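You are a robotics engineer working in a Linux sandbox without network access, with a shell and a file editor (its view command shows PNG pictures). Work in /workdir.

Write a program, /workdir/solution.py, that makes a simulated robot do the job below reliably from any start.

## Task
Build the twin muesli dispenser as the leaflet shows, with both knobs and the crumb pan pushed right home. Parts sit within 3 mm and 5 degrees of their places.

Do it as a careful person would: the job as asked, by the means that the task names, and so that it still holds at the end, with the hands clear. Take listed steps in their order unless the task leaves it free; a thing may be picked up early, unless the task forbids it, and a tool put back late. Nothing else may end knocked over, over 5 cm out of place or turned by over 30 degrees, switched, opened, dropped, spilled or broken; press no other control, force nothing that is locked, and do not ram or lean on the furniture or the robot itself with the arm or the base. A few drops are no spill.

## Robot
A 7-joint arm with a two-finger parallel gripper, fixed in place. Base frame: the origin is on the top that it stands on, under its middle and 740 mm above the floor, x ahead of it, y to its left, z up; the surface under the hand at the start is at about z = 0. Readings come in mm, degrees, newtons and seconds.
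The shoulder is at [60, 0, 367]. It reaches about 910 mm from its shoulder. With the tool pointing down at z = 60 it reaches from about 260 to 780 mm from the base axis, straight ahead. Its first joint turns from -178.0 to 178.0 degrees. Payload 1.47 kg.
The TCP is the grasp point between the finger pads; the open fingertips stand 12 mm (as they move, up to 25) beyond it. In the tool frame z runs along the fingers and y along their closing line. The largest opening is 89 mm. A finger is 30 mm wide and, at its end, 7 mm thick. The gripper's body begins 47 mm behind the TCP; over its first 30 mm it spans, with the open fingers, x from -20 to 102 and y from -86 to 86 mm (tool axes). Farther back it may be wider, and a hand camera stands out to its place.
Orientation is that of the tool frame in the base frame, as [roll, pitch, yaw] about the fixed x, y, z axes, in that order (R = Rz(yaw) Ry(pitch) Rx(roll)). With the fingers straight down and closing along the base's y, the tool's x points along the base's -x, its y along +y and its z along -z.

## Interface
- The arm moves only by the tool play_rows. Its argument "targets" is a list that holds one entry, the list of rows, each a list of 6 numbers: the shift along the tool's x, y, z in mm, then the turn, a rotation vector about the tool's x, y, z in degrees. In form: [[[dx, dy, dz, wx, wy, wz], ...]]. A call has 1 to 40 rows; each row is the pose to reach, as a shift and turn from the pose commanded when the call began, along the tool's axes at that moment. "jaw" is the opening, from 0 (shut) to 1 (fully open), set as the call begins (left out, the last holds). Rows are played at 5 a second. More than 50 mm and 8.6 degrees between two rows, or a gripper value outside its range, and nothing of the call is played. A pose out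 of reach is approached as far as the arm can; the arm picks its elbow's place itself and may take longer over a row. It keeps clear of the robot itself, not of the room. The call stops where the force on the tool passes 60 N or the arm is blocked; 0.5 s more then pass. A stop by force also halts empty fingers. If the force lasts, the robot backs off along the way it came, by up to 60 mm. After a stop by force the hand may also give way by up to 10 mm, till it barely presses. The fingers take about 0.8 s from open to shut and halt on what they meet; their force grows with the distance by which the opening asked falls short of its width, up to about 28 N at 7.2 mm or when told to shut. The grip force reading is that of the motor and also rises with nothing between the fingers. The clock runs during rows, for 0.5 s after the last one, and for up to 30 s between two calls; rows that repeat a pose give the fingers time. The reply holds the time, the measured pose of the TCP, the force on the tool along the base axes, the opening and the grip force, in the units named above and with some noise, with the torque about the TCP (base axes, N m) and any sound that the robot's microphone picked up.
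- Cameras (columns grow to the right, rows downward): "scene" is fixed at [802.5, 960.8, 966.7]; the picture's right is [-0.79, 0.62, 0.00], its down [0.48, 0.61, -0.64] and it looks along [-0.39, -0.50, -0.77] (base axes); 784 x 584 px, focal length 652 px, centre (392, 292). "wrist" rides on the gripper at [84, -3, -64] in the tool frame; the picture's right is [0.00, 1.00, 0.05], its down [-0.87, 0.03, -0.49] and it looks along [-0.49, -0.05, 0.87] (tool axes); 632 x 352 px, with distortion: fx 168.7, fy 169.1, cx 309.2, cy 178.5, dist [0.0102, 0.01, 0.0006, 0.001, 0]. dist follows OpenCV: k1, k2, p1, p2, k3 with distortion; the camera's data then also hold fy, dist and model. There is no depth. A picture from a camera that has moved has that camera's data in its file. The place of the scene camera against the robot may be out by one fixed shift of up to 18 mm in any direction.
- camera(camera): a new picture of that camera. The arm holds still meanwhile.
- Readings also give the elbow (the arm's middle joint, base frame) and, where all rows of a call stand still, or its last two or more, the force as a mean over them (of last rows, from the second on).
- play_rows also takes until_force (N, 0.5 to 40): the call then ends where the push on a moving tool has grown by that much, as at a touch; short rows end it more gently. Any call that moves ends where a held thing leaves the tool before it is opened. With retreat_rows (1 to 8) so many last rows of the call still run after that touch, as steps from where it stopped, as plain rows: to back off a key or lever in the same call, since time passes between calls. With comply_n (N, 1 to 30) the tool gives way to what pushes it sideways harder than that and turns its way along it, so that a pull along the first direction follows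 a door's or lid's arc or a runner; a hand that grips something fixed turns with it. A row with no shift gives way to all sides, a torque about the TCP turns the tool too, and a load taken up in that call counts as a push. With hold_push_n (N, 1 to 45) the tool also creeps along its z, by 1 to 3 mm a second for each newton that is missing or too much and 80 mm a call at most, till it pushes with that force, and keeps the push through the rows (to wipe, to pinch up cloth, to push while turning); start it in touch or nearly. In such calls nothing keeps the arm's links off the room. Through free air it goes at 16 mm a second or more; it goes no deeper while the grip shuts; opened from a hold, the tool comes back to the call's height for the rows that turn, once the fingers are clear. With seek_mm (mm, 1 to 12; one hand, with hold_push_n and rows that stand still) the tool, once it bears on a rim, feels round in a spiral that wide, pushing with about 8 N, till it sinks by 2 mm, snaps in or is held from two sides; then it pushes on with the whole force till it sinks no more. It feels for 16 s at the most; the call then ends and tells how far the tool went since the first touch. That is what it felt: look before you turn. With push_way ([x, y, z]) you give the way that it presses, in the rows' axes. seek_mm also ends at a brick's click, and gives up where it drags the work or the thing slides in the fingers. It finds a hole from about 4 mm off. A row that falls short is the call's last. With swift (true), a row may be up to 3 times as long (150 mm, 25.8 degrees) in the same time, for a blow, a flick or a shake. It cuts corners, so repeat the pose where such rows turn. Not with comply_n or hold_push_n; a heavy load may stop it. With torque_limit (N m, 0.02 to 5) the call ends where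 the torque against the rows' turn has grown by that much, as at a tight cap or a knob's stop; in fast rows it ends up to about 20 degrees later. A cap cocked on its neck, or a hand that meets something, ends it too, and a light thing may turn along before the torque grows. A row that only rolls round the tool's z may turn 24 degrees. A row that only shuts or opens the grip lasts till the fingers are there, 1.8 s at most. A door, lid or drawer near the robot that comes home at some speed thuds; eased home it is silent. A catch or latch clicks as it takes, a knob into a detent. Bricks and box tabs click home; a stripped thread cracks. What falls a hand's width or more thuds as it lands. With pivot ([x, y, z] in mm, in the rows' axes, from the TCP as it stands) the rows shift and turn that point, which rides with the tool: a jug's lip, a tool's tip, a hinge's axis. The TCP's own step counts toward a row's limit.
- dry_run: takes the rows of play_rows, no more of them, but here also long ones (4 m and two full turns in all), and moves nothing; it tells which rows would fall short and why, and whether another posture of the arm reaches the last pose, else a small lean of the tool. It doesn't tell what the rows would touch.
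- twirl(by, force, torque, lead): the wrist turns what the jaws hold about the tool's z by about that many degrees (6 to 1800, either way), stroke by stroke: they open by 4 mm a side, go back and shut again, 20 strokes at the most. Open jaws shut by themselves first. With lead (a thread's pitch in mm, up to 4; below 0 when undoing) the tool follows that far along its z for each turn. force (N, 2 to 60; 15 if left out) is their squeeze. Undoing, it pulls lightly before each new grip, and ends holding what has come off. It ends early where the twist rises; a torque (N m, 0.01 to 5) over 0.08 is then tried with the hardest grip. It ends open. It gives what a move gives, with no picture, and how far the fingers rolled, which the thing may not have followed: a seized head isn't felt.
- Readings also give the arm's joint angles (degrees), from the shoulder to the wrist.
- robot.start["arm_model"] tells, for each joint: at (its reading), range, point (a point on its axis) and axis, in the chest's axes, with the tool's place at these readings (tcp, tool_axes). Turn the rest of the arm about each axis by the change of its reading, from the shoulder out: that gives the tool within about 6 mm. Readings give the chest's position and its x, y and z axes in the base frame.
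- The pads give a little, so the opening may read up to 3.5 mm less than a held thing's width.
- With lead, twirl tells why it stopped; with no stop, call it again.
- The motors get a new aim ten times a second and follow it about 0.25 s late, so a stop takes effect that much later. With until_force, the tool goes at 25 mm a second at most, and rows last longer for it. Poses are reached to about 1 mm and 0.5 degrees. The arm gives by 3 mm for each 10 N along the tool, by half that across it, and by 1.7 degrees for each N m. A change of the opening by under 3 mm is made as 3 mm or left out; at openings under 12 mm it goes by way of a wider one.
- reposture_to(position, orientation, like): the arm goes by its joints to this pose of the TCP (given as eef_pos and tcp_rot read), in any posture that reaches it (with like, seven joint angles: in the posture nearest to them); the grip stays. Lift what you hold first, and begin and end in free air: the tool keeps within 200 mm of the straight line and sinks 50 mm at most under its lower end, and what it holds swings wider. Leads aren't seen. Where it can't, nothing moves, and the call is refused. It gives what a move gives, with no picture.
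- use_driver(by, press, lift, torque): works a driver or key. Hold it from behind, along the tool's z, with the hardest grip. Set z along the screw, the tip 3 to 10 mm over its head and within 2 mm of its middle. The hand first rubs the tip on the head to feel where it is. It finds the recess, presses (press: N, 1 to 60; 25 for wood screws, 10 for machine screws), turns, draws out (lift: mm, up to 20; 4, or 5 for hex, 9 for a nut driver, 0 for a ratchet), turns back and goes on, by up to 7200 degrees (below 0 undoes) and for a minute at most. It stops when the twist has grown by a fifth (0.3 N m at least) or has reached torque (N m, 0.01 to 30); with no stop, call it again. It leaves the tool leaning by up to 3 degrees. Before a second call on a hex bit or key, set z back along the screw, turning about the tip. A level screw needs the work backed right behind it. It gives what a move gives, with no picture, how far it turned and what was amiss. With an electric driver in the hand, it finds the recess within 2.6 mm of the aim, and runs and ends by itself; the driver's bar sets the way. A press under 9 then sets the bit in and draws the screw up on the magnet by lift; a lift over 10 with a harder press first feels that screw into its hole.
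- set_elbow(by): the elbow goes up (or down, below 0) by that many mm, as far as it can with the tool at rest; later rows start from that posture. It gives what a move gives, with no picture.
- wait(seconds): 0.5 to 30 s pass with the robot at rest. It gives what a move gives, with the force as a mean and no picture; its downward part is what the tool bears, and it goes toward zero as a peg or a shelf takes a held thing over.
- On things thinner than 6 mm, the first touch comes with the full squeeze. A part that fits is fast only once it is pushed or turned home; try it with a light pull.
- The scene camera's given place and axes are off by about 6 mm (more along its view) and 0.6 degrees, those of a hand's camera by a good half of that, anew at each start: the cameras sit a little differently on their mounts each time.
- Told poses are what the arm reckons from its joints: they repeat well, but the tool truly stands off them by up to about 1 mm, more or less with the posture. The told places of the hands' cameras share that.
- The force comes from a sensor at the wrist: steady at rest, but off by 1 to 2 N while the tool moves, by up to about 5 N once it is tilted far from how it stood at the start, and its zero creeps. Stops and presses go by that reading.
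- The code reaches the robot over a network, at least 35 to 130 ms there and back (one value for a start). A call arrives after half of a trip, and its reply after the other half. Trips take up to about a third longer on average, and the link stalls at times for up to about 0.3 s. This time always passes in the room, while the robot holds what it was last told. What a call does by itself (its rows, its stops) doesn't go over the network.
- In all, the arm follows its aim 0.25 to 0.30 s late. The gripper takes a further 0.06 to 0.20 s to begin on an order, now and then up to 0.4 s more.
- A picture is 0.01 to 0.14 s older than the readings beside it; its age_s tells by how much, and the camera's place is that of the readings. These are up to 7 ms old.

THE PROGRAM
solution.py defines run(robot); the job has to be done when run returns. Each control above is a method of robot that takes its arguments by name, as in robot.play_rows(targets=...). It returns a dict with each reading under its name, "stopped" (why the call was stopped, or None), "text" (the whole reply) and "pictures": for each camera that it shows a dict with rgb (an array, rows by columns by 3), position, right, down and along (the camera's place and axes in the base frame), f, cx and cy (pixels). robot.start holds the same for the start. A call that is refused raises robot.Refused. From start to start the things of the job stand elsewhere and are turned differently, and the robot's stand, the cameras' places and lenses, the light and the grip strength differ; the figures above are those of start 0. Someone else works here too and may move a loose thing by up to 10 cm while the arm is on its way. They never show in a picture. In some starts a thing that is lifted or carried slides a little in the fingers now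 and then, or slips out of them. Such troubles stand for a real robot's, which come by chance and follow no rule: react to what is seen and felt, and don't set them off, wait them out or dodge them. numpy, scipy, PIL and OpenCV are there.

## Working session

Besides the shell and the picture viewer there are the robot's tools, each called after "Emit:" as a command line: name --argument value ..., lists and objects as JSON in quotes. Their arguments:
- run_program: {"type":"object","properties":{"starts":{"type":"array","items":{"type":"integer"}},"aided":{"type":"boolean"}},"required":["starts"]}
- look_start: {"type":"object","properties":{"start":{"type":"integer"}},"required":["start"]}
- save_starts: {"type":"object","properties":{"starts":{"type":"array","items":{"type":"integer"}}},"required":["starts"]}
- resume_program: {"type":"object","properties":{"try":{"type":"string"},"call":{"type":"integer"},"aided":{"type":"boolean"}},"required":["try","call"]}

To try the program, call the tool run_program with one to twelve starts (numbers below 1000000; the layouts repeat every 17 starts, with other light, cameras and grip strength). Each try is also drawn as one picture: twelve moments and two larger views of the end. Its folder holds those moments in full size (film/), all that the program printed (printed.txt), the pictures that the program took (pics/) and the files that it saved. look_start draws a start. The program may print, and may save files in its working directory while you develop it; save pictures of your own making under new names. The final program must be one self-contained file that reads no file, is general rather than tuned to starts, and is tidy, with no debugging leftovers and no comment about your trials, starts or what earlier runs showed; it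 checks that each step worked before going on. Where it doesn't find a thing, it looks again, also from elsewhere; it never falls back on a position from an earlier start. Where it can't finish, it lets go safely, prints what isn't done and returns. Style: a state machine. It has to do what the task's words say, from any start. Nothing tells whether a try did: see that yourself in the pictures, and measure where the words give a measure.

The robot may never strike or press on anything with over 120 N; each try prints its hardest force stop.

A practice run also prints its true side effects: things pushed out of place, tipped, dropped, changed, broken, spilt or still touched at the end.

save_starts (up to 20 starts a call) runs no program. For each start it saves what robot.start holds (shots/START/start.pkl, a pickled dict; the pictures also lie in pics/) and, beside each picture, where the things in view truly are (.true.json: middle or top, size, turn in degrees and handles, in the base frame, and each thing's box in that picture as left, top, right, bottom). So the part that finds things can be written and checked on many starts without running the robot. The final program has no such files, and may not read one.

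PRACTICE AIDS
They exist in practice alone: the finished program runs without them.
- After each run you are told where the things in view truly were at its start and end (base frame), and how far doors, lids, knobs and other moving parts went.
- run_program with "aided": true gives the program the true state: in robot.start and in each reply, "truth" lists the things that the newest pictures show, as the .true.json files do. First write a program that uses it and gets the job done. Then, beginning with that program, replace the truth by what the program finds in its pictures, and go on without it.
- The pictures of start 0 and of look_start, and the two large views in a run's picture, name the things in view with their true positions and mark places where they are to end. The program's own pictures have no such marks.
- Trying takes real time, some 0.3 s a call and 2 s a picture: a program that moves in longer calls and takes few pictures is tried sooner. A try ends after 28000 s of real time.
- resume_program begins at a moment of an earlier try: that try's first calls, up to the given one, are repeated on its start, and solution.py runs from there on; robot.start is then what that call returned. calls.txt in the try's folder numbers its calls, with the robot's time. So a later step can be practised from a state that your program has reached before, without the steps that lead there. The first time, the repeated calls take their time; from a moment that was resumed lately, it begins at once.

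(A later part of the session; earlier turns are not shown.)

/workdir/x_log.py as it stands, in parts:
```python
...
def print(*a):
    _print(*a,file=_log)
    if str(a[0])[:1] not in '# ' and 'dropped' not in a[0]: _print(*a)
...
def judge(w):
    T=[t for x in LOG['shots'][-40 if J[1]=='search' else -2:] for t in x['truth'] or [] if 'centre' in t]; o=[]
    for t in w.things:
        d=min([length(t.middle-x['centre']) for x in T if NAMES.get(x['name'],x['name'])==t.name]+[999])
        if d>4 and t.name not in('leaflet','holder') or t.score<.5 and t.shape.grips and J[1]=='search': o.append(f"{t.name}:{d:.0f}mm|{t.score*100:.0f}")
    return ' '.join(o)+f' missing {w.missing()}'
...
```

```bash
cd /workdir && cat src/50_plan.py
```

```text
# --------------------------------------------------------------------------
# Planning grasps and paths
# --------------------------------------------------------------------------

UP = np.array([0.0, 0.0, 1.0])
OVER_ALL = 180  # above this height, the hand passes over any loose thing
HIGH = 340  # and from this one it looks over the table
STAND_OFF = 55  # from here the hand takes its last look at a part

# How the hand comes to a part and leaves it.  `back` leads the empty hand away,
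# `legs` the loaded one; `empty` and `loaded` are the (pose, joints) at their free ends.
Visit = namedtuple("Visit", "cost contact opening back legs empty loaded")
# A part is carried to its goal, or else slid there, with the tool going along a `track`.
Plan = namedtuple("Plan", "cost part goal grip take hold pick put track", defaults=[None])


def cost_of(plan):
    return plan.cost if plan else 1000.0


def lean(pose):
    """The tool's angle from straight down."""
    return np.degrees(np.arccos(np.clip(-pose[2, 2], -1, 1)))


def hand_room(body, poses, points):
    """The least distance, up to 10 mm, between the points and the hand at these poses."""
    room = 10.0
    for pose in poses:
        local = carry(inverse(pose), points)
        local = local[((local > body.corners.min(0) - room) & (local < body.corners.max(0) + room)).all(1)]
        near = sum(((local > solid.min(0) - room) & (local < solid.max(0) + room)).all(1)
                   for solid in body.solids)
        room = body.distance(local[near > 0]).min(initial=room)
        if room < 0:
            break
    return room


def swings(part, hold):
    """The held part in the tool's frame; if it sticks out far, also as it may swing down between the pads."""
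    held = part.at(inverse(hold))
    x, _, z = held.middle
    angles = np.linspace(0, -np.degrees(np.arctan2(x, z)), 4 if abs(x) > 45 else 1)
    return [held.at(turn(y=angle) @ held.pose) for angle in angles]


def to_segment(points, a, b):
    share = np.clip(np.sum((points - a) * (b - a), -1) / length(b - a) ** 2, 0, 1)
    return length(points - a - share[..., None] * (b - a))


class Planner:
    """Plans among a fixed set of obstacles."""

    PEDESTAL_SKIN = PEDESTAL.body.skin(10)

    def __init__(self, arm, things, table):
        self.chain, self.lens, self.things, self.table = arm.chain, arm.lens, things, table
        self.points = np.vstack([self.PEDESTAL_SKIN] + [thing.world(thing.shape.bounds) for thing in things])
        self.tree = cKDTree(self.points, balanced_tree=False)
        self.visits = {}  # those that have been worked out so far

    def hand_room(self, poses, gap):
        body = hand_body(round(gap), self.lens)
        lowest = min(carry(pose, body.corners)[:, 2].min() for pose in poses)
        near = self.points[length(self.points - poses[0][:3, 3]) < 380 + length((poses[-1] - poses[0])[:2, 3])]
        return min(lowest - self.table + 1.5, hand_room(body, poses, near))

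    def room(self, points, limit):
        """The least distance, up to the limit, from the points to any obstacle."""
        points = points.reshape(-1, 3)
        return min(limit, self.tree.query(points, distance_upper_bound=limit)[0].min(),
                   points[:, 2].min() - self.table)

    def arm_room(self, joints, riders):
        """The room around the limbs in these postures, and between them and what rides on the tool."""
        limbs, shoulder = self.chain.limbs(joints), self.chain.shoulder
        rooms = [self.room(np.linspace(a, b, 7), radius + 40) - radius for a, b, radius in limbs]
        riders = self.riding(joints, thinned(riders, 200))
        rooms.append(to_segment(riders, shoulder * (1, 1, 0), shoulder).min() - 55)
        rooms.append(to_segment(riders, shoulder, limbs[0][1][:, None]).min() - 45)
        return min(rooms)

    def riding(self, joints, points):
        tools = self.chain.place(joints)[0]
        return points @ tools[:, :3, :3].swapaxes(1, 2) + tools[:, None, :3, 3]

    def riders(self, gap, part, hold):
        """Points of the hand and of the part that it holds, if any, in the tool's frame."""
        load = [] if hold is None else [thing.world(thinned(part.shape.skin, 300)) for thing in swings(part, hold)]
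        return np.vstack([hand_skin(round(gap), self.lens), *load])

    def route(self, start, end, riders):
        """Postures that lead safely from one to the other."""
        def room(joints):
            points = self.riding(joints, riders)
            return min(self.room(points, 40), self.arm_room(joints, riders),
                       30 + points[..., 2].min() - lowest)

        lowest = min(self.table + OVER_ALL, self.riding(np.array([start, end]), riders)[..., 2].min() - 10)
        at_ends = room(np.array([start, end]))
        best, enough = (min(4, at_ends - 3), None), min(28, at_ends - 3)
        for stops in self.detours(start, end):
            stops = [start, *stops, end]
            least = min(room(np.linspace(a, b, int(np.abs(b - a) @ (4, 4, 2, 3, 1, 2, 1) / 11) + 2))
                        for a, b in zip(stops, stops[1:]))
            if least > best[0]:
                best = least, stops[1:]
                if least >= enough:
                    break
        return best[1]

    def detours(self, start, end):
        """Ever higher stops between two postures."""
        yield []
        for height in (260, 340, 420, 500, 580):
            stops = []
            for joints in (start, end):
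                pose = self.chain.place(joints)[0]
                radius = np.clip(length((pose[:3, 3] - self.chain.shoulder)[:2]), 320, 600)
                pose[:3, 3] = self.chain.around(self.chain.bearing(pose[:3, 3]), radius,
                                                max(height, pose[2, 3]))[:3, 3]
                raised, reached = self.chain.solve(pose, joints)
                if reached:
                    stops.append(raised)
                    yield [raised]
            yield stops
        for arch in ((-5, 0, 115, 0, 70), (-5, 0, 95, 0, 90), (5, 0, 65, 0, 110)):
            stops = [np.array([joints[0], *arch, joints[6]]) for joints in (start, end)]
            yield from ([stops[0]], [stops[1]], stops)

    def posture(self, contact, paths, gap):
        """The best posture at `contact` that can follow all the paths: its cost, and where each ends."""
        best, riders = (np.inf, None), hand_skin(round(gap), self.lens)
        for joints in self.chain.postures(contact):
            cost, ends, passed = self.chain.strain(joints), [], [joints]
            for path, least in paths:
                postures = self.chain.follow(path, joints) if cost < best[0] else []
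                if len(postures) < least:
                    break
                cost += 3 * (len(path) - len(postures))
                ends.append((path[len(postures) - 1], postures[-1]))
                passed += postures
            else:
                room = self.arm_room(np.array(passed), riders)
                cost += 0.06 * max(0, 30 - room) ** 2
                if room > 5 and cost < best[0]:
                    best = cost, ends
        return best

    def viewpoint(self, pose):
        """The same for the open hand at one pose."""
        return self.posture(pose, [([pose], 1)], WIDEST)

    @staticmethod
    def way_out(contact, legs, rise):
        """Poses that lead from a contact along some legs and then up, and how many of them are a must."""
        path = [contact]
        for leg in legs:
            path += between(path[-1], shift(*leg) @ path[-1], 14)
        return path[1:] + between(path[-1], shift(z=rise) @ path[-1], 28), len(path)

    def lift(self, part):
        """The legs along which a part comes clear: straight up, or else out from under something."""
        skin = part.world(thinned(part.shape.skin, 300))
        near = [thing for thing in [PEDESTAL, *self.things]
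                if length((thing.middle - part.middle)[:2]) < thing.body.radius + part.body.radius + 100]
        options = [np.array([30 * UP])] + [np.array([rise * UP, turn(z=heading(part.pose) + angle)[:3, 0] * reach])
                                           for reach in (25, 60, 120) for rise in (12, 0.5) for angle in range(0, 360, 45)]
        for legs in options:
            points = np.vstack([skin + pose[:3, 3] for pose in self.way_out(SAME, [*legs, 150 * UP], 1)[0]])
            if all(thing.body.distance(thing.local(points)).min() > -2.5 for thing in near):
                return legs
        return options[0]

    def visit(self, part, grasp, width, legs):
        """How to take or leave the part where it is.  With it, the hand moves along the legs."""
        contact = part.pose @ grasp
        if not self.chain.postures(contact):
            return None
        foot = min(thing.at(contact @ thing.pose).foot for thing in swings(part, grasp))
        loaded = self.way_out(contact, legs, max(45, OVER_ALL + self.table - foot - legs[:, 2].sum()))
        room = self.hand_room([contact] + loaded[0], width)
        if room < 1.5:
            return None
        options, skin = [], part.world(part.shape.skin)
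        for (spare, cost), back in itertools.product(((20, 0), (13, 3), (7, 10), (30, 5)), (-contact[:3, 2], UP)):
            opening, back = min(width + spare, WIDEST), back * STAND_OFF
            empty = self.way_out(contact, [back], max(30, OVER_ALL + 20 + self.table - contact[2, 3] - back[2]))
            poses = [contact] + empty[0]
            if hand_room(hand_body(round(opening), self.lens), poses[:5], skin) > 2.5:
                least = min(room, self.hand_room(poses, opening))
                if least > 1.5:
                    options.append((cost + max(0, 7 - least) ** 2, opening, back, empty))
                if least >= min(room, 7):
                    break
        for cost, opening, back, empty in sorted(options, key=lambda option: option[0]):
            strain, ends = self.posture(contact, (empty, loaded), opening)
            if ends:
                return Visit(cost + strain, contact, opening, back, legs, *ends)
        return None

    @staticmethod
    def grasps(part, grips, skews=(0,)):
        """Each way to grip the part as it lies: (cost, grip, tool pose to take it, to hold it).

        The poses are in the part's frame.  They differ where the pads come at it
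        askew, so that it turns square to them as it is lifted.
        """
        found = {}
        for grip, twin, angle, flip, skew in itertools.product(
                grips, part.shape.twins, range(-180, 180, 15), (SAME, HALF_TURN), skews):
            frame = part.at(twin).frame(grip.frame) @ turn(y=angle) @ shift(x=12 * grip.shallow * np.sign(angle)) @ flip
            firm = grip.span == 180 and not grip.shallow
            if lean(part.pose @ frame) < 65 and abs(angle) <= grip.span and (firm or not skew):
                grip = grip._replace(width=grip.width * part.size)
                for rank, bite in enumerate(grip.bites):
                    depth = shift(z=bite * part.size - fingertip(grip.width))
                    take = frame @ turn(x=skew) @ depth
                    found[tuple(take.round(2).flat)] = grip.cost + 8 * rank + 2 * abs(skew), grip, take, frame @ depth
        return found.values()

    def transfer(self, part, goals, legs, shunned, skews=(0,)):
        """The best plan that takes the part to one of the goals, avoiding the shunned tool poses."""
        def unease(pose):
            repeats = sum(max(apart(pose, other)) < 5 for other in shunned)
            return (lean(pose) / 11) ** 2 + 15 * max(0, -pose[2, 0]) + 40 * repeats

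        def visit(pose, grasp, width, way):
            key = tuple(np.concatenate([pose @ grasp, part.at(pose).middle, way], axis=None).round(2))
            if key not in self.visits:
                self.visits[key] = self.visit(part.at(pose), grasp, width, way)
            return self.visits[key]

        options, best, lift = [], None, self.lift(part)
        for cost, grip, take, hold in self.grasps(part, part.shape.grips, skews):
            cost += unease(part.pose @ take)
            for goal in goals:
                if lean(goal @ hold) < 80:
                    blind = 30 * max(0, -(goal @ hold)[:2, 0] @ unit(legs[0])[:2])
                    options.append((cost + unease(goal @ hold) + blind, goal, grip, take, hold))
        for cost, goal, grip, take, hold in sorted(options, key=lambda option: option[0]):
            if cost + 3 >= cost_of(best):
                break
            pick = visit(part.pose, take, grip.width, lift)
            put = cost + cost_of(pick) < cost_of(best) and visit(goal, hold, grip.width, legs)
            if cost + cost_of(pick) + cost_of(put) < cost_of(best):
                best = Plan(cost + pick.cost + put.cost, part, goal, grip, take, hold, pick, put)
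        return best

    def lowered(self, plan):
        """The same plan with the part carried no higher than its way calls for."""
        def at_height(visit, height):
            pose = shift(z=height - visit.loaded[0][2, 3]) @ visit.loaded[0]
            return visit._replace(loaded=(pose, self.chain.solve(pose, visit.loaded[1])[0]))

        def room(joints):
            return min(self.room(self.riding(joints, riders), 40), self.arm_room(joints, riders))

        visits, riders = (plan.pick, plan.put), self.riders(plan.grip.width, plan.part, plan.hold)
        for height in np.arange(max(visit.contact[2, 3] + visit.legs[:, 2].sum() for visit in visits) + 12,
                                min(visit.loaded[0][2, 3] for visit in visits) - 50, 20):
            pick, put = (at_height(visit, height) for visit in visits)
            joints = np.linspace(pick.loaded[1], put.loaded[1], 60)
            if room(joints) > np.clip(room(joints[[0, -1]]) - 2, 20, 30):
                return plan._replace(pick=pick, put=put)
        return plan

    def tracks(self, part, spots):
        """Lists of poses through which the part can slide to an open place among these spots, the shortest first."""
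        pivot, queue, seen = shift(*part.middle), [(0, (0, 0, 0), -np.inf, [])], {(0, 0, 0)}
        while queue and queue[0][0] < 900:
            cost, (x, y, angle), before, poses = heapq.heappop(queue)
            thing = part.at(shift(x, y) @ pivot @ turn(z=angle) @ inverse(pivot) @ part.pose)
            near = self.points[self.tree.query_ball_point(thing.middle, part.body.radius + 30)]
            room = part.body.distance(thing.local(near)).min(initial=40 - length((spots - thing.middle)[:, :2]).min())
            if room < min(before + 1, 7):
                continue
            if room > 12 and x % 30 == y % 30 == (x + y + angle) % 45 == 0:
                yield poses + [thing.pose]
            for stroke in itertools.product((0, -15, 15), repeat=3):
                node = tuple(np.add((x, y, angle), stroke))
                if node not in seen and abs(node[2]) <= 180:
                    seen.add(node)
                    effort = length(stroke) * (1 + max(0, 20 - room) / 10)
                    heapq.heappush(queue, (cost + effort, node, room, poses + [thing.pose]))

    def slide(self, part, poses):
        """The best plan by which the open fingertips bear on the part and slide it through the poses."""
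        best, skin = None, part.world(part.shape.skin)
        for cost, grip, take, _ in self.grasps(part, part.shape.presses):
            contacts = poses[0] @ take, poses[-1] @ take
            cost += (lean(contacts[0]) / 11) ** 2
            if cost < cost_of(best) and hand_room(hand_body(round(grip.width), self.lens), contacts[:1], skin) > 1:
                track = [pose for a, b in zip(poses, poses[1:]) for pose in between(a @ take, b @ take, 8, 5)]
                down, (up, least) = (self.way_out(contact, [STAND_OFF * UP], 70) for contact in contacts)
                strain, ends = self.posture(contacts[0], (down, (track + up, len(track) + least)), grip.width)
                if cost + strain < cost_of(best) and self.hand_room(down[0] + track + up, grip.width) > 8:
                    pick, put = (Visit(0, contact, grip.width, STAND_OFF * UP, [], end, end)
                                 for contact, end in zip(contacts, ends))
                    best = Plan(cost + strain, part, poses[-1], grip, take, take, pick, put, track)
        return best

    def push(self, point, stroke):
        """How the shut fingertips can come to a point and push it on by a level stroke."""
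        way, options = unit(stroke), []
        for side, tilt, roll in itertools.product((0, -20, 20, -40, 40), (10, 20, 30, 45, 60), (0, 90, 180, 270)):
            tool = turn(z=np.degrees(np.arctan2(way[1], way[0])) + side) @ turn(y=-tilt) @ DOWN @ turn(z=roll)
            corners = carry(tool, np.vstack(finger_solids(0)))
            foremost = corners[corners @ way > (corners @ way).max() - 0.1].mean(0)
            if foremost @ tool[:3, 2] > fingertip(0) - 5:
                options.append((abs(side) + tilt / 2, shift(*point - foremost) @ tool))
        best = None
        for cost, contact in sorted(options, key=lambda option: option[0]):
            ahead = between(contact, shift(*stroke) @ contact, 14)
            empty = self.way_out(contact, [-15 * way], max(60, OVER_ALL + 20 + self.table - contact[2, 3]))
            room = self.hand_room(ahead + [contact] + empty[0], 0) if cost < cost_of(best) else 0
            if room > 3:
                strain, ends = self.posture(contact, (empty, (ahead, len(ahead))), 0)
                cost += strain + max(0, 9 - room) ** 2
                if cost < cost_of(best):
                    best = Visit(cost, contact, 0, -15 * way, [stroke], *ends)
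        return best

    def lookouts(self, subject, count, joints):
        """(Pose, joints) for close looks at a thing from different sides."""
        options, chosen, point = [], [], subject.middle
        others = [thing for thing in self.things if thing is not subject and not thing.shape.clear]
        for side, distance, roll in itertools.product(range(0, 360, 30), (170, 250, 320), (0, 90, -90, 180)):
            sight = shift(*point) @ turn(z=side) @ turn(y=33) @ shift(z=distance) @ DOWN
            pose = sight @ turn(z=roll) @ turn(y=18) @ shift(*np.negative(self.lens))
            hand = carry(pose, hand_skin(round(WIDEST), self.lens))
            if (hand[:, 2].min() > self.table + OVER_ALL and self.room(hand, 40) > 35
                    and not any(thing.hides(point[None] + 25 * UP, sight[:3, 3]) for thing in others)):
                cost, ends = self.viewpoint(pose)
                if ends:
                    options.append((cost + distance / 4, side, ends[0]))
        while options and len(chosen) < count:
            _, side, end = min(options, key=lambda option: (
                option[0] + np.abs(option[2][1] - joints).max() / 15
                + sum(max(0, 100 - abs(wrap(option[1] - other))) for other, _ in chosen)))
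            chosen.append((side, end))
            joints = end[1]
        return [end for _, end in chosen]


class Strategy:
    """Decides which part is moved next, and where to."""

    EASY, HARD = 68, 160  # costs of plans

    def __init__(self, arm, world):
        self.arm, self.world = arm, world
        self.shunned = []  # tool poses at which something went wrong
        self.cleared = []  # poses of parts that will stay within reach

    def planner(self, without=None, things=None):
        things = [thing for thing in things or self.world.things if thing is not without]
        return Planner(self.arm, things, self.world.table)

    def fitting(self, part, step, planner, skews=(0,)):
        return planner.transfer(part, self.world.goals(step), self.world.legs(step), self.shunned, skews)

    def at_its_turn(self, part, step):
        """A planner for the time when all else up to this kind of part is fitted."""
        last = max(k for k, other in enumerate(STEPS) if other.part == part.name)
        fitted = [Thing(other.part, self.world.seat(other), part.size)
                  for other in STEPS[:last + 1] if other is not step]
        gone = {thing.name for thing in fitted} - {part.name}
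        return self.planner(part, fitted + [thing for thing in self.world.things if thing.name not in gone])

    def free_places(self, part, planner):
        """The part at places where it has room and is easy to reach: lists of it in several turns, the best first."""
        def places(thing):
            outline = thing.world(thinned(thing.shape.skin, 150))[:, :2]
            spots, chosen = self.world.table_spots(outline), []
            room = obstacles.query(spots[:, None, :2] + outline, distance_upper_bound=90)[0].min(1, initial=90)
            worth = room - np.abs(length((spots - self.arm.chain.shoulder)[:, :2]) - 430) / 4
            for k in np.argsort(-worth):
                if room[k] > 18 and all(length(spots[k] - spot) > 90 for spot in chosen):
                    chosen.append(spots[k])
            return [thing.at(shift(*spot) @ thing.pose) for spot in chosen[:5]]

        obstacles = cKDTree(np.unique(planner.points[:, :2] // 3, axis=0) * 3 + 1.5)
        for rest in part.shape.rests:
            for things in itertools.zip_longest(*[places(part.at(pose)) for pose in resting_turns(part, rest, 45)]):
                yield [thing for thing in things if thing]

    def parking(self, part, step, limits):
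        """A plan that sets the part down where its step will cost less than the first limit that can be met."""
        now, later = self.planner(part), self.at_its_turn(part, step)
        for limit in limits:
            for places in self.free_places(part, now):
                goals = [thing.pose @ twin for thing in places
                         if cost_of(self.fitting(thing, step, later)) < limit for twin in part.shape.twins]
                plan = now.transfer(part, goals, self.world.legs(None), self.shunned, (0, -15, 15))
                if plan:
                    return plan
        return None

    def sliding(self, part, step):
        """A plan that slides a lying part along the table to where its step will be easy."""
        if not Planner.grasps(part, part.shape.presses):
            return None
        now, later = self.planner(part), self.at_its_turn(part, step)
        tracks = itertools.islice(now.tracks(part, self.world.table_spots(circle(40, 0)[:, :2])), 1, 300)
        costed = ((cost_of(self.fitting(part.at(poses[-1]), step, later)), poses) for poses in tracks)
        easy = itertools.islice(((cost + 2 * len(poses), poses) for cost, poses in costed if cost < self.EASY), 10)
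        plans = (now.slide(part, poses) for _, poses in sorted(easy, key=lambda option: option[0]))
        return next(filter(None, plans), None)

    def setting_down(self, plan, hold):
        """The plan with another goal for the held part: where it was, or else wherever it can lie as it is held."""
        part, planner, origin = plan.part, self.planner(plan.part), plan.pick.contact @ inverse(plan.take)
        options = [(origin, plan.pick.legs)] + [(thing.pose @ twin, self.world.legs(None)) for places
                                                in self.free_places(part, planner) for thing in places
                                                for twin in part.shape.twins]
        for limit, (goal, legs) in itertools.product((40, 70), options):
            if max(apart(goal, plan.goal)) > 10 and lean(goal @ hold) < (70 if goal is origin else limit):
                put = planner.visit(part.at(goal), hold, plan.grip.width, legs)
                if put:
                    return plan._replace(goal=goal, put=put)
        return plan._replace(goal=origin, put=plan.pick)

    def next_move(self, steps):
        """The next plan with its step; without one if it only moves a part to a better place."""
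        for step in steps if "crumb pan" in self.world.seated else []:
            for part in self.world.loose(step.part) if step.part in ("hopper", "lid") else []:
                if step.part != steps[0].part and not any(max(apart(part.pose, pose)) < 12 for pose in self.cleared):
                    self.cleared.append(part.pose)
                    if cost_of(self.fitting(part, step, self.at_its_turn(part, step))) > self.EASY:
                        plan = self.sliding(part, step) or self.parking(part, step, [self.EASY])
                        if plan:
                            return plan, None

        due, parts = [step for step in steps if step.part == steps[0].part], self.world.loose(steps[0].part)
        if not parts:
            return None, None
        plans = [[self.fitting(part, step, planner) for step in due]
                 for part, planner in zip(parts, map(self.planner, parts))]
        pairings = [[(plans[k][j], due[j]) for k, j in zip(order, range(len(due)))]
                    for order in itertools.permutations(range(len(parts)))]
        pairing = min(pairings, key=lambda pairs: sum(cost_of(plan) for plan, _ in pairs))
        plan, step = min(pairing, key=lambda pair: cost_of(pair[0]))
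        if plan:
            return plan, step
        return next((move for move in self.makeshifts(parts, steps) if move[0]), (None, None))

    def makeshifts(self, parts, steps):
        """Moves for parts that do not fit as they lie: moving one, taking it askew, making room."""
        for part in parts:
            yield self.sliding(part, steps[0]) or self.parking(part, steps[0], [self.EASY, self.HARD]), None
        for part in parts:
            yield self.fitting(part, steps[0], self.planner(part), (-15, 15, -30, 30)), steps[0]
        for other, step in {other: step for step in steps for other in self.world.loose(step.part)}.items():
            if other not in parts and any(length(part.middle - other.middle) < 200 for part in parts):
                yield self.parking(other, step, [self.EASY]), None
```

Emit:
run_program --starts '[87,88,90,91]' --aided false

```text
start 87: the program ran to its end; ended at 1177 s after 861 calls; force stops 0; side effects: none; picture: runs/045_start87/film.png
truly, at the start (base frame, mm): crumb pan middle [302.0, 413.0, 16.0], turned 124.0 degrees; muesli tag middle [227.0, 635.0, 26.0], turned -48.0 degrees; chute middle [236.0, 115.0, 44.0], turned 133.0 degrees; paddle wheel middle [329.0, 169.0, 18.0], turned 107.0 degrees; portion knob middle [537.0, -15.0, 20.0], turned 166.0 degrees; hopper middle [270.0, 2.0, 79.0], turned -58.0 degrees; hopper lid middle [448.0, 197.0, 15.0], turned 131.0 degrees; granola tag middle [475.0, 15.0, 26.0], turned -21.0 degrees; chute middle [22.0, 480.0, 44.0], turned -62.0 degrees; paddle wheel middle [112.0, 603.0, 18.0], turned 139.0 degrees; portion knob middle [274.0, 591.0, 20.0], turned 138.0 degrees; hopper middle [-45.0, 632.0, 70.0], turned 139.0 degrees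; hopper lid middle [99.0, 753.0, 15.0], turned -86.0 degrees; dispenser stand middle [172.0, 335.0, 65.0], turned 123.0 degrees; hopper holder middle [270.0, 2.0, 10.0], turned 122.0 degrees; parts rest middle [248.0, 617.0, 10.0], turned 138.0 degrees
truly, at the end (base frame, mm): crumb pan middle [164.0, 329.0, 26.0], turned 121.0 degrees; muesli tag middle [251.0, 239.0, 141.0], turned -58.0 degrees; chute middle [125.0, 383.0, 141.0], turned 121.0 degrees; paddle wheel middle [192.0, 271.0, 148.0], turned 121.0 degrees; portion knob middle [138.0, 390.0, 148.0], turned 121.0 degrees; hopper middle [125.0, 383.0, 245.0], turned 122.0 degrees; hopper lid middle [125.0, 383.0, 326.0], turned 122.0 degrees; granola tag middle [124.0, 450.0, 141.0], turned -59.0 degrees; chute middle [193.0, 271.0, 141.0], turned 121.0 degrees; paddle wheel middle [124.0, 382.0, 148.0], turned 121.0 degrees; portion knob middle [206.0, 279.0, 148.0], turned 121.0 degrees; hopper middle [193.0, 272.0, 245.0], turned 121.0 degrees; hopper lid middle [193.0, 272.0, 326.0], turned -59.0 degrees; dispenser stand middle [168.0, 332.0, 65.0], turned 121.0 degrees
CARRY: the held thing left the tool; the commanded pose is now the measured one
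The dispenser is built.

start 88: the program ran to its end; ended at 1180 s after 832 calls; force stops 0; side effects: none; picture: runs/045_start88/film.png
truly, at the start (base frame, mm): crumb pan middle [421.0, 220.0, 8.0], turned -73.0 degrees; muesli tag middle [401.0, 502.0, 19.0], turned -81.0 degrees; chute middle [201.0, -33.0, 37.0], turned 56.0 degrees; paddle wheel middle [324.0, -42.0, 11.0], turned 99.0 degrees; portion knob middle [528.0, -169.0, 12.0], turned -156.0 degrees; hopper middle [321.0, -186.0, 74.0], turned 132.0 degrees; hopper lid middle [498.0, 23.0, 7.0], turned -52.0 degrees; granola tag middle [470.0, -191.0, 19.0], turned 38.0 degrees; chute middle [71.0, 462.0, 37.0], turned -64.0 degrees; paddle wheel middle [367.0, 370.0, 11.0], turned 98.0 degrees; portion knob middle [409.0, 447.0, 12.0], turned 109.0 degrees; hopper middle [87.0, 658.0, 65.0], turned -44.0 degrees; hopper lid middle [320.0, 661.0, 7.0], turned 156.0 degrees; dispenser stand middle [252.0, 207.0, 59.0], turned 102.0 degrees
truly, at the end (base frame, mm): crumb pan middle [248.0, 206.0, 18.0], turned 102.0 degrees; muesli tag middle [303.0, 87.0, 138.0], turned -78.0 degrees; chute middle [258.0, 138.0, 138.0], turned 102.0 degrees; paddle wheel middle [257.0, 138.0, 145.0], turned 102.0 degrees; portion knob middle [273.0, 142.0, 145.0], turned 102.0 degrees; hopper middle [259.0, 138.0, 246.0], turned 103.0 degrees; hopper lid middle [230.0, 271.0, 330.0], turned -78.0 degrees; granola tag middle [250.0, 337.0, 138.0], turned 102.0 degrees; chute middle [230.0, 272.0, 138.0], turned -78.0 degrees; paddle wheel middle [228.0, 272.0, 145.0], turned 102.0 degrees; portion knob middle [244.0, 275.0, 145.0], turned 102.0 degrees; hopper middle [230.0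, 272.0, 246.0], turned -78.0 degrees; hopper lid middle [260.0, 139.0, 330.0], turned 103.0 degrees
The dispenser is built.

start 90: the program ran to its end; ended at 1458 s after 906 calls; force stops 0; side effects: none; picture: runs/045_start90/film.png
truly, at the start (base frame, mm): crumb pan middle [417.0, -303.0, 17.0], turned 35.0 degrees; muesli tag middle [281.0, -413.0, 28.0], turned 39.0 degrees; chute middle [42.0, -213.0, 46.0], turned -15.0 degrees; paddle wheel middle [114.0, -275.0, 19.0], turned 71.0 degrees; portion knob middle [231.0, -445.0, 21.0], turned 30.0 degrees; hopper middle [-38.0, -331.0, 82.0], turned -154.0 degrees; hopper lid middle [28.0, -509.0, 16.0], turned -13.0 degrees; granola tag middle [650.0, -171.0, 28.0], turned -126.0 degrees; chute middle [313.0, 5.0, 46.0], turned -119.0 degrees; paddle wheel middle [537.0, -108.0, 19.0], turned 42.0 degrees; portion knob middle [602.0, -209.0, 21.0], turned 45.0 degrees; hopper middle [527.0, 93.0, 74.0], turned -67.0 degrees; hopper lid middle [807.0, -18.0, 16.0], turned 38.0 degrees; dispenser stand middle [318.0, -154.0, 68.0], turned 34.0 degrees; parts rest middle [265.0, -427.0, 11.0], turned 30.0 degrees; hopper holder middle [-38.0, -331.0, 11.0], turned 26.0 degrees
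truly, at the end (base frame, mm): crumb pan middle [316.0, -150.0, 27.0], turned 34.0 degrees; muesli tag middle [225.0, -245.0, 146.0], turned 34.0 degrees; chute middle [255.0, -183.0, 147.0], turned 34.0 degrees; paddle wheel middle [367.0, -108.0, 153.0], turned -146.0 degrees; portion knob middle [376.0, -122.0, 153.0], turned 34.0 degrees; hopper middle [368.0, -110.0, 254.0], turned 34.0 degrees; hopper lid middle [367.0, -110.0, 337.0], turned 34.0 degrees; granola tag middle [437.0, -104.0, 146.0], turned -147.0 degrees; chute middle [368.0, -109.0, 147.0], turned -146.0 degrees; paddle wheel middle [255.0, -182.0, 153.0], turned 34.0 degrees; portion knob middle [264.0, -195.0, 153.0], turned 34.0 degrees; hopper middle [255.0, -183.0, 254.0], turned -146.0 degrees; hopper lid middle [254.0, -183.0, 337.0], turned 34.0 degrees
APPROACH: the hopper is gone
GRASP: stopped in row 6: the held thing left the tool; the commanded pose is now the measured one
The dispenser is built.

start 91: the program ran to its end; ended at 1160 s after 840 calls; force stops 0; side effects: none; picture: runs/045_start91/film.png
truly, at the start (base frame, mm): crumb pan middle [479.0, 184.0, 18.0], turned 90.0 degrees; muesli tag middle [527.0, -10.0, 29.0], turned -98.0 degrees; chute middle [209.0, -14.0, 49.0], turned 88.0 degrees; paddle wheel middle [337.0, -40.0, 20.0], turned 64.0 degrees; portion knob middle [477.0, -73.0, 22.0], turned 81.0 degrees; hopper middle [234.0, -163.0, 78.0], turned -60.0 degrees; hopper lid middle [468.0, 448.0, 16.0], turned -95.0 degrees; granola tag middle [451.0, -227.0, 29.0], turned -134.0 degrees; chute middle [136.0, 340.0, 49.0], turned -9.0 degrees; paddle wheel middle [347.0, 434.0, 20.0], turned 90.0 degrees; portion knob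 middle [381.0, -290.0, 22.0], turned 135.0 degrees; hopper middle [323.0, 690.0, 78.0], turned -76.0 degrees; hopper lid middle [465.0, 641.0, 16.0], turned 174.0 degrees; parts rest middle [485.0, -32.0, 11.0], turned 81.0 degrees; dispenser stand middle [297.0, 198.0, 72.0], turned 84.0 degrees; parts rest middle [405.0, -233.0, 11.0], turned 51.0 degrees
truly, at the end (base frame, mm): crumb pan middle [292.0, 198.0, 28.0], turned 84.0 degrees; muesli tag middle [308.0, 59.0, 157.0], turned -96.0 degrees; chute middle [279.0, 127.0, 157.0], turned 84.0 degrees; paddle wheel middle [278.0, 126.0, 165.0], turned 84.0 degrees; portion knob middle [309.0, 270.0, 164.0], turned 84.0 degrees; hopper middle [279.0, 127.0, 273.0], turned -95.0 degrees; hopper lid middle [280.0, 128.0, 363.0], turned 85.0 degrees; granola tag middle [336.0, 333.0, 157.0], turned -96.0 degrees; chute middle [293.0, 272.0, 157.0], turned -96.0 degrees; paddle wheel middle [291.0, 272.0, 165.0], turned 84.0 degrees; portion knob middle [295.0, 124.0, 164.0], turned 84.0 degrees; hopper middle [292.0, 272.0, 273.0], turned -96.0 degrees; hopper lid middle [292.0, 271.0, 363.0], turned 84.0 degrees
APPROACH: the lid is not where it was
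The dispenser is built.
```

```bash
cd /workdir && ls runs/045_start87 && cat runs/045_start87/printed.txt; cat ends.sh; sed -n 1,60p t_end.py
```

```text
calls.txt
film
film.png
pics
printed.txt
solution.py
CARRY: the held thing left the tool; the commanded pose is now the measured one
The dispenser is built.
for f in runs/$1*/log.txt; do echo $(dirname $f | cut -c6-) $(grep -h "^END" $f); done
from rp import *
def hist(run,keys):
    R=Replay(run); last={}
    out={k:[] for k in keys}
    for n,x in R.shots.items():
        T=x['truth'] or []; st=[t for t in T if 'stand' in t['name']]
        if not st or not x['things']: continue
        w,_=R.world(n); S=shift(*st[0]['centre']-w.stand.middle)@w.stand.pose
        for s in STEPS:
            if s.label not in keys: continue
            m=Thing(s.part,w.stand.at(S).frame(s.seat),w.stand.size).middle
            for t in T:
                if NAMES.get(t['name'],t['name'])==s.part and length(m-t['centre'])<9:
                    k=(tuple(t['centre']),t['tilt'],tuple(st[0]['centre']))
                    if last.get(s.label)!=k: out[s.label].append(f"{n}{x['state'][:3]}-{(x['step'] or '')[:1]}{(x['step'] or ' ').split(' ')[1][:3]}:{((t['centre']-m)@S[:3,:3])[1]:.1f},{t['tilt']}°")
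                    last[s.label]=k
    for k,o in out.items(): print(run,k,*o)
if __name__=='__main__':
    for r in sys.argv[2:]: hist(r,[s.label for s in STEPS if any(k in s.label for k in sys.argv[1].split(','))])
```

View /workdir/runs/045_start87/film.png

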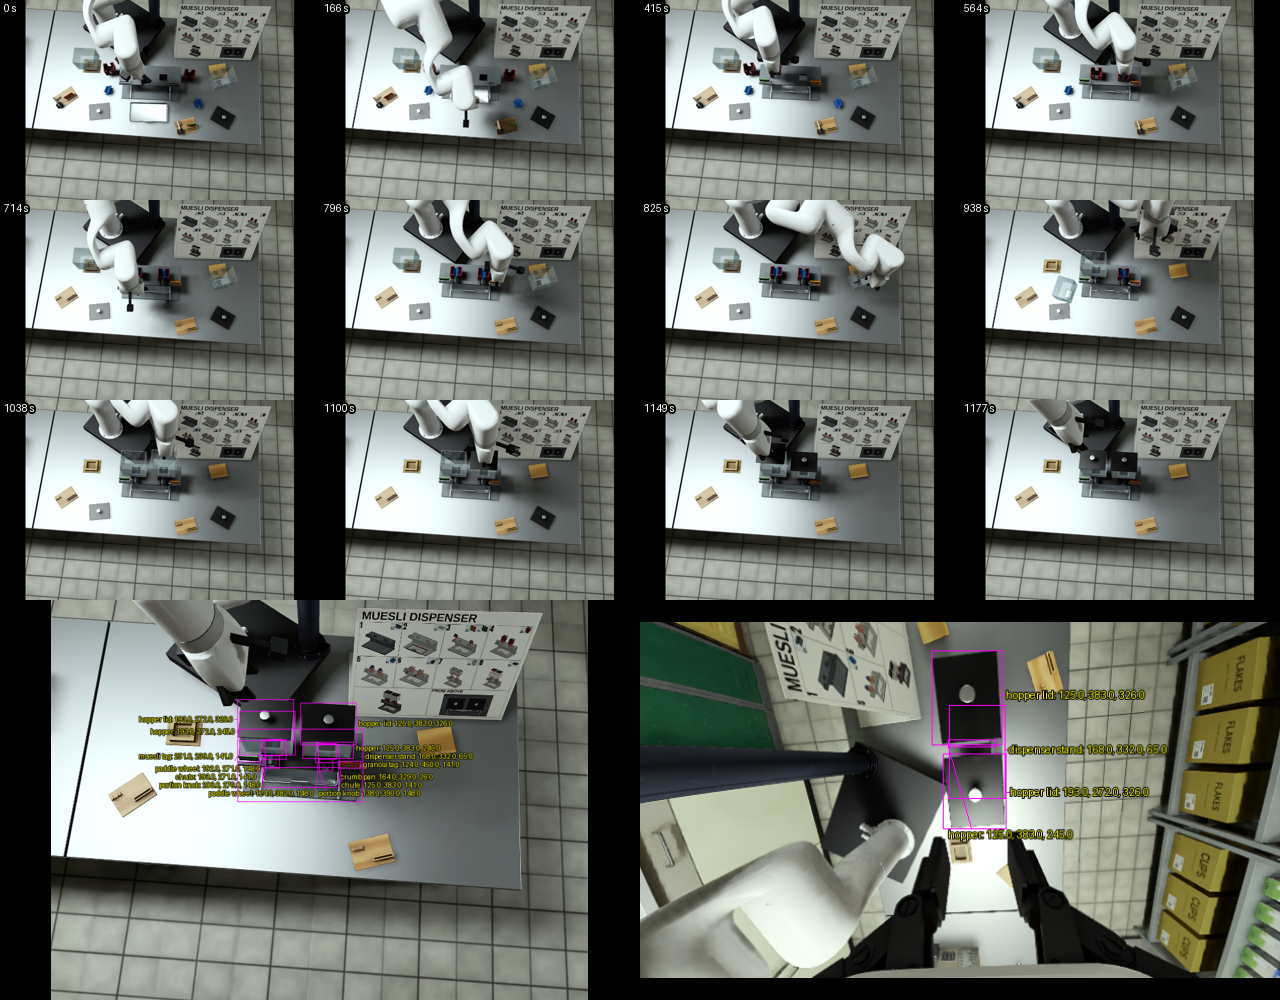

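```bash
cd /workdir && cat > judge.py <<'EOF'
# usage: judge.py < lines "start: stand x y z turn | pan x y z t | m ... "
import sys, numpy as np
NOM={'pan':[(0,5,-41)],'m':[(-128.2,-24,79)],'g':[(128.2,-24,79)],'c':[(-68,10,79.5),(68,10,79.5)],'w':[(-68,10,86),(68,10,86)],
     'k':[(-68,-4.5,86),(68,-4.5,86)],'h':[(-68,10,187),(68,10,187)],'l':[(-68,10,271),(68,10,271)]}
for line in sys.stdin:
    if ':' not in line: continue
    n,rest=line.split(':'); items=[p.split() for p in rest.split('|')]
    S=np.array(items[0][1:],float); P=[(p[0],np.array(p[1:],float)) for p in items[1:]]
    s=np.mean([(v[2]-S[2])/271 for k,v in P if k=='l'])
    best=None
    for a in np.arange(-.5,.51,.1):
        t=np.radians(S[3]+a); R=np.array([[np.cos(t),-np.sin(t),0],[np.sin(t),np.cos(t),0],[0,0,1]])
        D=[(k,min(((v[:3]-S[:3])@R-s*np.array(q) for q in NOM[k]),key=np.linalg.norm),(v[3]-S[3]+90)%180-90) for k,v in P]
        e=sum(d@d for _,d,_ in D)
        if best is None or e<best[0]: best=e,D
    D=best[1]
    print(n,len(P),'parts, scale %.3f, worst %.1f mm, worst turn %.0f:'%(s,max(np.linalg.norm(d) for _,d,_ in D),max(abs(a) for *_,a in D)),
          *[f"{k}{d.round(1).tolist()}" for k,d,a in D if np.linalg.norm(d)>1.9])
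EOF
python3 judge.py <<'EOF'
87: s 168 332 65 121|pan 164 329 26 121|m 251 239 141 -58|c 125 383 141 121|w 192 271 148 121|k 138 390 148 121|h 125 383 245 122|l 125 383 326 122|g 124 450 141 -59|c 193 271 141 121|w 124 382 148 121|k 206 279 148 121|h 193 272 245 121|l 193 272 326 -59
88: s 252 207 59 102|pan 248 206 18 102|m 303 87 138 -78|c 258 138 138 102|w 257 138 145 102|k 273 142 145 102|h 259 138 246 103|l 230 271 330 -78|g 250 337 138 102|c 230 272 138 -78|w 228 272 145 102|k 244 275 145 102|h 230 272 246 -78|l 260 139 330 103
90: s 318 -154 68 34|pan 316 -150 27 34|m 225 -245 146 34|c 255 -183 147 34|w 367 -108 153 -146|k 376 -122 153 34|h 368 -110 254 34|l 367 -110 337 34|g 437 -104 146 -147|c 368 -109 147 -146|w 255 -182 153 34|k 264 -195 153 34|h 255 -183 254 -146|l 254 -183 337 34
91: s 297 198 72 84|pan 292 198 28 84|m 308 59 157 -96|c 279 127 157 84|w 278 126 165 84|k 309 270 164 84|h 279 127 273 -95|l 280 128 363 85|g 336 333 157 -96|c 293 272 157 -96|w 291 272 165 84|k 295 124 164 84|h 292 272 273 -96|l 292 271 363 84
EOF
```

```text
87 13 parts, scale 0.963, worst 2.0 mm, worst turn 1: w[0.1, 2.0, 0.2]
88 13 parts, scale 1.000, worst 3.5 mm, worst turn 1: k[0.0, -2.3, 0.0] h[-0.9, -2.3, 0.0] l[-0.8, -2.0, 0.0] c[0.2, -2.2, -0.5] k[0.2, -2.1, 0.0] h[0.2, -2.2, 0.0] l[-0.2, -3.4, 0.0]
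90 13 parts, scale 0.993, worst 2.4 mm, worst turn 1: w[-1.2, 1.4, -0.4] l[-2.4, -0.3, 0.0] l[-1.9, 1.2, 0.0]
91 13 parts, scale 1.074, worst 2.4 mm, worst turn 1: w[0.1, 2.3, 0.7]
```

Emit:
run_program --starts '[106,92,94,95]' --aided false

```text
start 106: the program ran to its end; ended at 1170 s after 843 calls; force stops 0; side effects: none; picture: runs/046_start106/film.png
truly, at the start (base frame, mm): crumb pan middle [451.0, 376.0, 10.0], turned 75.0 degrees; muesli tag middle [495.0, 582.0, 20.0], turned 71.0 degrees; chute middle [119.0, 417.0, 38.0], turned 114.0 degrees; paddle wheel middle [217.0, 175.0, 12.0], turned 90.0 degrees; portion knob middle [443.0, 130.0, 14.0], turned 78.0 degrees; hopper middle [419.0, 29.0, 34.0], turned -89.0 degrees; hopper lid middle [344.0, -135.0, 9.0], turned 50.0 degrees; granola tag middle [477.0, 185.0, 20.0], turned 76.0 degrees; chute middle [279.0, 588.0, 38.0], turned 144.0 degrees; paddle wheel middle [365.0, 577.0, 12.0], turned 77.0 degrees; portion knob middle [468.0, 537.0, 14.0], turned 61.0 degrees; hopper middle [184.0, 693.0, 64.0], turned 178.0 degrees; hopper lid middle [490.0, 696.0, 9.0], turned 12.0 degrees; parts rest middle [453.0, 165.0, 4.0], turned 78.0 degrees; dispenser stand middle [274.0, 382.0, 58.0], turned 84.0 degrees; hopper holder middle [215.0, 9.0, 4.0], turned 84.0 degrees
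truly, at the end (base frame, mm): crumb pan middle [269.0, 383.0, 20.0], turned 84.0 degrees; muesli tag middle [285.0, 260.0, 133.0], turned -96.0 degrees; chute middle [270.0, 447.0, 133.0], turned 84.0 degrees; paddle wheel middle [256.0, 319.0, 140.0], turned -96.0 degrees; portion knob middle [272.0, 317.0, 140.0], turned 84.0 degrees; hopper middle [257.0, 319.0, 235.0], turned 84.0 degrees; hopper lid middle [257.0, 320.0, 315.0], turned 84.0 degrees; granola tag middle [309.0, 500.0, 133.0], turned 84.0 degrees; chute middle [257.0, 319.0, 133.0], turned 84.0 degrees; paddle wheel middle [269.0, 447.0, 140.0], turned 84.0 degrees; portion knob middle [284.0, 445.0, 140.0], turned 84.0 degrees; hopper middle [270.0, 447.0, 235.0], turned 84.0 degrees; hopper lid middle [269.0, 447.0, 315.0], turned 84.0 degrees; dispenser stand middle [274.0, 382.0, 58.0], turned 84.0 degrees
The dispenser is built.

start 92: the program ran to its end; ended at 1100 s after 787 calls; force stops 0; side effects: none; picture: runs/046_start92/film.png
truly, at the start (base frame, mm): crumb pan middle [528.0, 56.0, 14.0], turned 76.0 degrees; muesli tag middle [549.0, 300.0, 24.0], turned 71.0 degrees; chute middle [208.0, -152.0, 42.0], turned 18.0 degrees; paddle wheel middle [338.0, -112.0, 17.0], turned 73.0 degrees; portion knob middle [410.0, -160.0, 18.0], turned 75.0 degrees; hopper middle [153.0, -251.0, 77.0], turned 81.0 degrees; hopper lid middle [344.0, -367.0, 13.0], turned -115.0 degrees; granola tag middle [458.0, -115.0, 24.0], turned 68.0 degrees; chute middle [297.0, 310.0, 42.0], turned -150.0 degrees; paddle wheel middle [404.0, 323.0, 17.0], turned 86.0 degrees; portion knob middle [515.0, 256.0, 18.0], turned 69.0 degrees; hopper middle [386.0, 561.0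, 69.0], turned 70.0 degrees; hopper lid middle [549.0, 484.0, 13.0], turned 169.0 degrees; dispenser stand middle [332.0, 92.0, 63.0], turned 75.0 degrees; parts rest middle [421.0, -124.0, 8.0], turned 75.0 degrees; parts rest middle [544.0, 284.0, 8.0], turned 64.0 degrees
truly, at the end (base frame, mm): crumb pan middle [326.0, 92.0, 24.0], turned 75.0 degrees; muesli tag middle [320.0, -35.0, 139.0], turned 75.0 degrees; chute middle [304.0, 30.0, 139.0], turned 75.0 degrees; paddle wheel middle [304.0, 30.0, 146.0], turned -105.0 degrees; portion knob middle [351.0, 152.0, 145.0], turned 75.0 degrees; hopper middle [304.0, 29.0, 242.0], turned 76.0 degrees; hopper lid middle [337.0, 154.0, 323.0], turned -105.0 degrees; granola tag middle [384.0, 202.0, 139.0], turned 75.0 degrees; chute middle [337.0, 155.0, 139.0], turned -105.0 degrees; paddle wheel middle [336.0, 156.0, 146.0], turned 75.0 degrees; portion knob middle [320.0, 26.0, 145.0], turned 75.0 degrees; hopper middle [337.0, 154.0, 242.0], turned 75.0 degrees; hopper lid middle [304.0, 30.0, 323.0], turned 76.0 degrees; dispenser stand middle [330.0, 90.0, 63.0], turned 75.0 degrees
APPROACH: the lid is not where it was
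The dispenser is built.

start 94: the program ran to its end; ended at 1350 s after 958 calls; force stops 0; side effects: none; picture: runs/046_start94/film.png
truly, at the start (base frame, mm): crumb pan middle [559.0, 6.0, 17.0], turned 67.0 degrees; muesli tag middle [493.0, -138.0, 27.0], turned -130.0 degrees; chute middle [240.0, 60.0, 45.0], turned 62.0 degrees; paddle wheel middle [257.0, -65.0, 19.0], turned 61.0 degrees; portion knob middle [454.0, -183.0, 21.0], turned 58.0 degrees; hopper middle [104.0, -219.0, 81.0], turned -88.0 degrees; hopper lid middle [268.0, -374.0, 15.0], turned -129.0 degrees; granola tag middle [739.0, 192.0, 27.0], turned -122.0 degrees; chute middle [323.0, 212.0, 45.0], turned -150.0 degrees; paddle wheel middle [570.0, 260.0, 19.0], turned 71.0 degrees; portion knob middle [677.0, 150.0, 21.0], turned 72.0 degrees; hopper middle [430.0, 347.0, 72.0], turned -123.0 degrees; hopper lid middle [786.0, 394.0, 15.0], turned -166.0 degrees; dispenser stand middle [404.0, 87.0, 66.0], turned 59.0 degrees; leaflet middle [362.0, 579.0, 143.0], turned 58.0 degrees
truly, at the end (base frame, mm): crumb pan middle [399.0, 89.0, 27.0], turned 59.0 degrees; muesli tag middle [359.0, -32.0, 143.0], turned -121.0 degrees; chute middle [361.0, 35.0, 143.0], turned 59.0 degrees; paddle wheel middle [427.0, 148.0, 150.0], turned -121.0 degrees; portion knob middle [374.0, 27.0, 150.0], turned 59.0 degrees; hopper middle [360.0, 34.0, 248.0], turned -121.0 degrees; hopper lid middle [428.0, 148.0, 329.0], turned -121.0 degrees; granola tag middle [487.0, 182.0, 143.0], turned -121.0 degrees; chute middle [428.0, 148.0, 143.0], turned -121.0 degrees; paddle wheel middle [360.0, 35.0, 150.0], turned 59.0 degrees; portion knob middle [440.0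, 140.0, 150.0], turned 59.0 degrees; hopper middle [428.0, 148.0, 248.0], turned -121.0 degrees; hopper lid middle [360.0, 34.0, 329.0], turned 58.0 degrees; dispenser stand middle [403.0, 87.0, 66.0], turned 59.0 degrees
GRASP: stopped in row 6: the held thing left the tool; the commanded pose is now the measured one
GRASP: stopped in row 2: the held thing left the tool; the commanded pose is now the measured one
the crumb pan does not sit right
the right knob does not sit right
The dispenser is built.

start 95: the program ran to its end; ended at 1096 s after 789 calls; force stops 0; side effects: none; picture: runs/046_start95/film.png
truly, at the start (base frame, mm): crumb pan middle [448.0, -126.0, 18.0], turned 63.0 degrees; muesli tag middle [621.0, 38.0, 29.0], turned -144.0 degrees; chute middle [138.0, -219.0, 48.0], turned 0.0 degrees; paddle wheel middle [229.0, -226.0, 20.0], turned 67.0 degrees; portion knob middle [547.0, 227.0, 22.0], turned -4.0 degrees; hopper middle [17.0, -271.0, 85.0], turned 72.0 degrees; hopper lid middle [234.0, -406.0, 16.0], turned -7.0 degrees; granola tag middle [614.0, 212.0, 29.0], turned 177.0 degrees; chute middle [350.0, 258.0, 48.0], turned -27.0 degrees; paddle wheel middle [496.0, 154.0, 20.0], turned 37.0 degrees; portion knob middle [537.0, 24.0, 22.0], turned 55.0 degrees; hopper middle [447.0, 410.0, 76.0], turned 165.0 degrees; hopper lid middle [330.0, -283.0, 16.0], turned -119.0 degrees; dispenser stand middle [295.0, -21.0, 70.0], turned 60.0 degrees; hopper holder middle [460.0, 322.0, 11.0], turned -159.0 degrees; parts rest middle [577.0, 40.0, 11.0], turned 45.0 degrees
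truly, at the end (base frame, mm): crumb pan middle [289.0, -19.0, 28.0], turned 60.0 degrees; muesli tag middle [249.0, -148.0, 152.0], turned -121.0 degrees; chute middle [250.0, -75.0, 152.0], turned 60.0 degrees; paddle wheel middle [249.0, -74.0, 159.0], turned 60.0 degrees; portion knob middle [263.0, -82.0, 159.0], turned 60.0 degrees; hopper middle [320.0, 44.0, 263.0], turned -120.0 degrees; hopper lid middle [250.0, -75.0, 350.0], turned 59.0 degrees; granola tag middle [383.0, 80.0, 152.0], turned -120.0 degrees; chute middle [320.0, 45.0, 152.0], turned -120.0 degrees; paddle wheel middle [319.0, 45.0, 159.0], turned 59.0 degrees; portion knob middle [333.0, 36.0, 159.0], turned 60.0 degrees; hopper middle [250.0, -75.0, 263.0], turned -121.0 degrees; hopper lid middle [320.0, 44.0, 350.0], turned -120.0 degrees
The dispenser is built.
```

```bash
cd /workdir && python3 - <<'EOF'
s=open('judge.py').read()
s=s.replace("        e=sum(d@d","        if items[0][0]=='S':\n            m=np.mean([d for k,d,_ in D if k in 'cmg'],0)*(1,1,0); D=[(k,d-m,a) for k,d,a in D]\n        e=sum(d@d")
open('judge.py','w').write(s)
EOF
python3 judge.py <<'EOF'
88: S 252 207 59 102|pan 248 206 18 102|m 303 87 138 -78|c 258 138 138 102|w 257 138 145 102|k 273 142 145 102|h 259 138 246 103|l 230 271 330 -78|g 250 337 138 102|c 230 272 138 -78|w 228 272 145 102|k 244 275 145 102|h 230 272 246 -78|l 260 139 330 103
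90: S 318 -154 68 34|pan 316 -150 27 34|m 225 -245 146 34|c 255 -183 147 34|w 367 -108 153 -146|k 376 -122 153 34|h 368 -110 254 34|l 367 -110 337 34|g 437 -104 146 -147|c 368 -109 147 -146|w 255 -182 153 34|k 264 -195 153 34|h 255 -183 254 -146|l 254 -183 337 34
91: S 297 198 72 84|pan 292 198 28 84|m 308 59 157 -96|c 279 127 157 84|w 278 126 165 84|k 309 270 164 84|h 279 127 273 -95|l 280 128 363 85|g 336 333 157 -96|c 293 272 157 -96|w 291 272 165 84|k 295 124 164 84|h 292 272 273 -96|l 292 271 363 84
106: s 274 382 58 84|pan 269 383 20 84|m 285 260 133 -96|c 270 447 133 84|w 256 319 140 -96|k 272 317 140 84|h 257 319 235 84|l 257 320 315 84|g 309 500 133 84|c 257 319 133 84|w 269 447 140 84|k 284 445 140 84|h 270 447 235 84|l 269 447 315 84
92: s 330 90 63 75|pan 326 92 24 75|m 320 -35 139 75|c 304 30 139 75|w 304 30 146 -105|k 351 152 145 75|h 304 29 242 76|l 337 154 323 -105|g 384 202 139 75|c 337 155 139 -105|w 336 156 146 75|k 320 26 145 75|h 337 154 242 75|l 304 30 323 76
94: s 403 87 66 59|pan 399 89 27 59|m 359 -32 143 -121|c 361 35 143 59|w 427 148 150 -121|k 374 27 150 59|h 360 34 248 -121|l 428 148 329 -121|g 487 182 143 -121|c 428 148 143 -121|w 360 35 150 59|k 440 140 150 59|h 428 148 248 -121|l 360 34 329 58
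95: S 295 -21 70 60|pan 289 -19 28 60|m 249 -148 152 -121|c 250 -75 152 60|w 249 -74 159 60|k 263 -82 159 60|h 320 44 263 -120|l 250 -75 350 59|g 383 80 152 -120|c 320 45 152 -120|w 319 45 159 59|k 333 36 159 60|h 250 -75 263 -121|l 320 44 350 -120
EOF
```

```text
88 13 parts, scale 1.000, worst 2.2 mm, worst turn 1: l[0.1, -2.2, 0.0]
90 13 parts, scale 0.993, worst 1.7 mm, worst turn 1:
91 13 parts, scale 1.074, worst 1.9 mm, worst turn 1: w[-0.4, 1.8, 0.7]
106 13 parts, scale 0.948, worst 2.2 mm, worst turn 0: w[0.0, 2.2, 0.4] w[-0.3, 1.9, 0.4] l[-0.3, 1.9, 0.0]
92 13 parts, scale 0.959, worst 2.5 mm, worst turn 1: k[0.8, -2.4, -0.5]
94 13 parts, scale 0.970, worst 1.7 mm, worst turn 1:
95 13 parts, scale 1.033, worst 2.2 mm, worst turn 1: w[1.5, 1.7, 0.1] w[-1.0, 1.8, 0.1]
```

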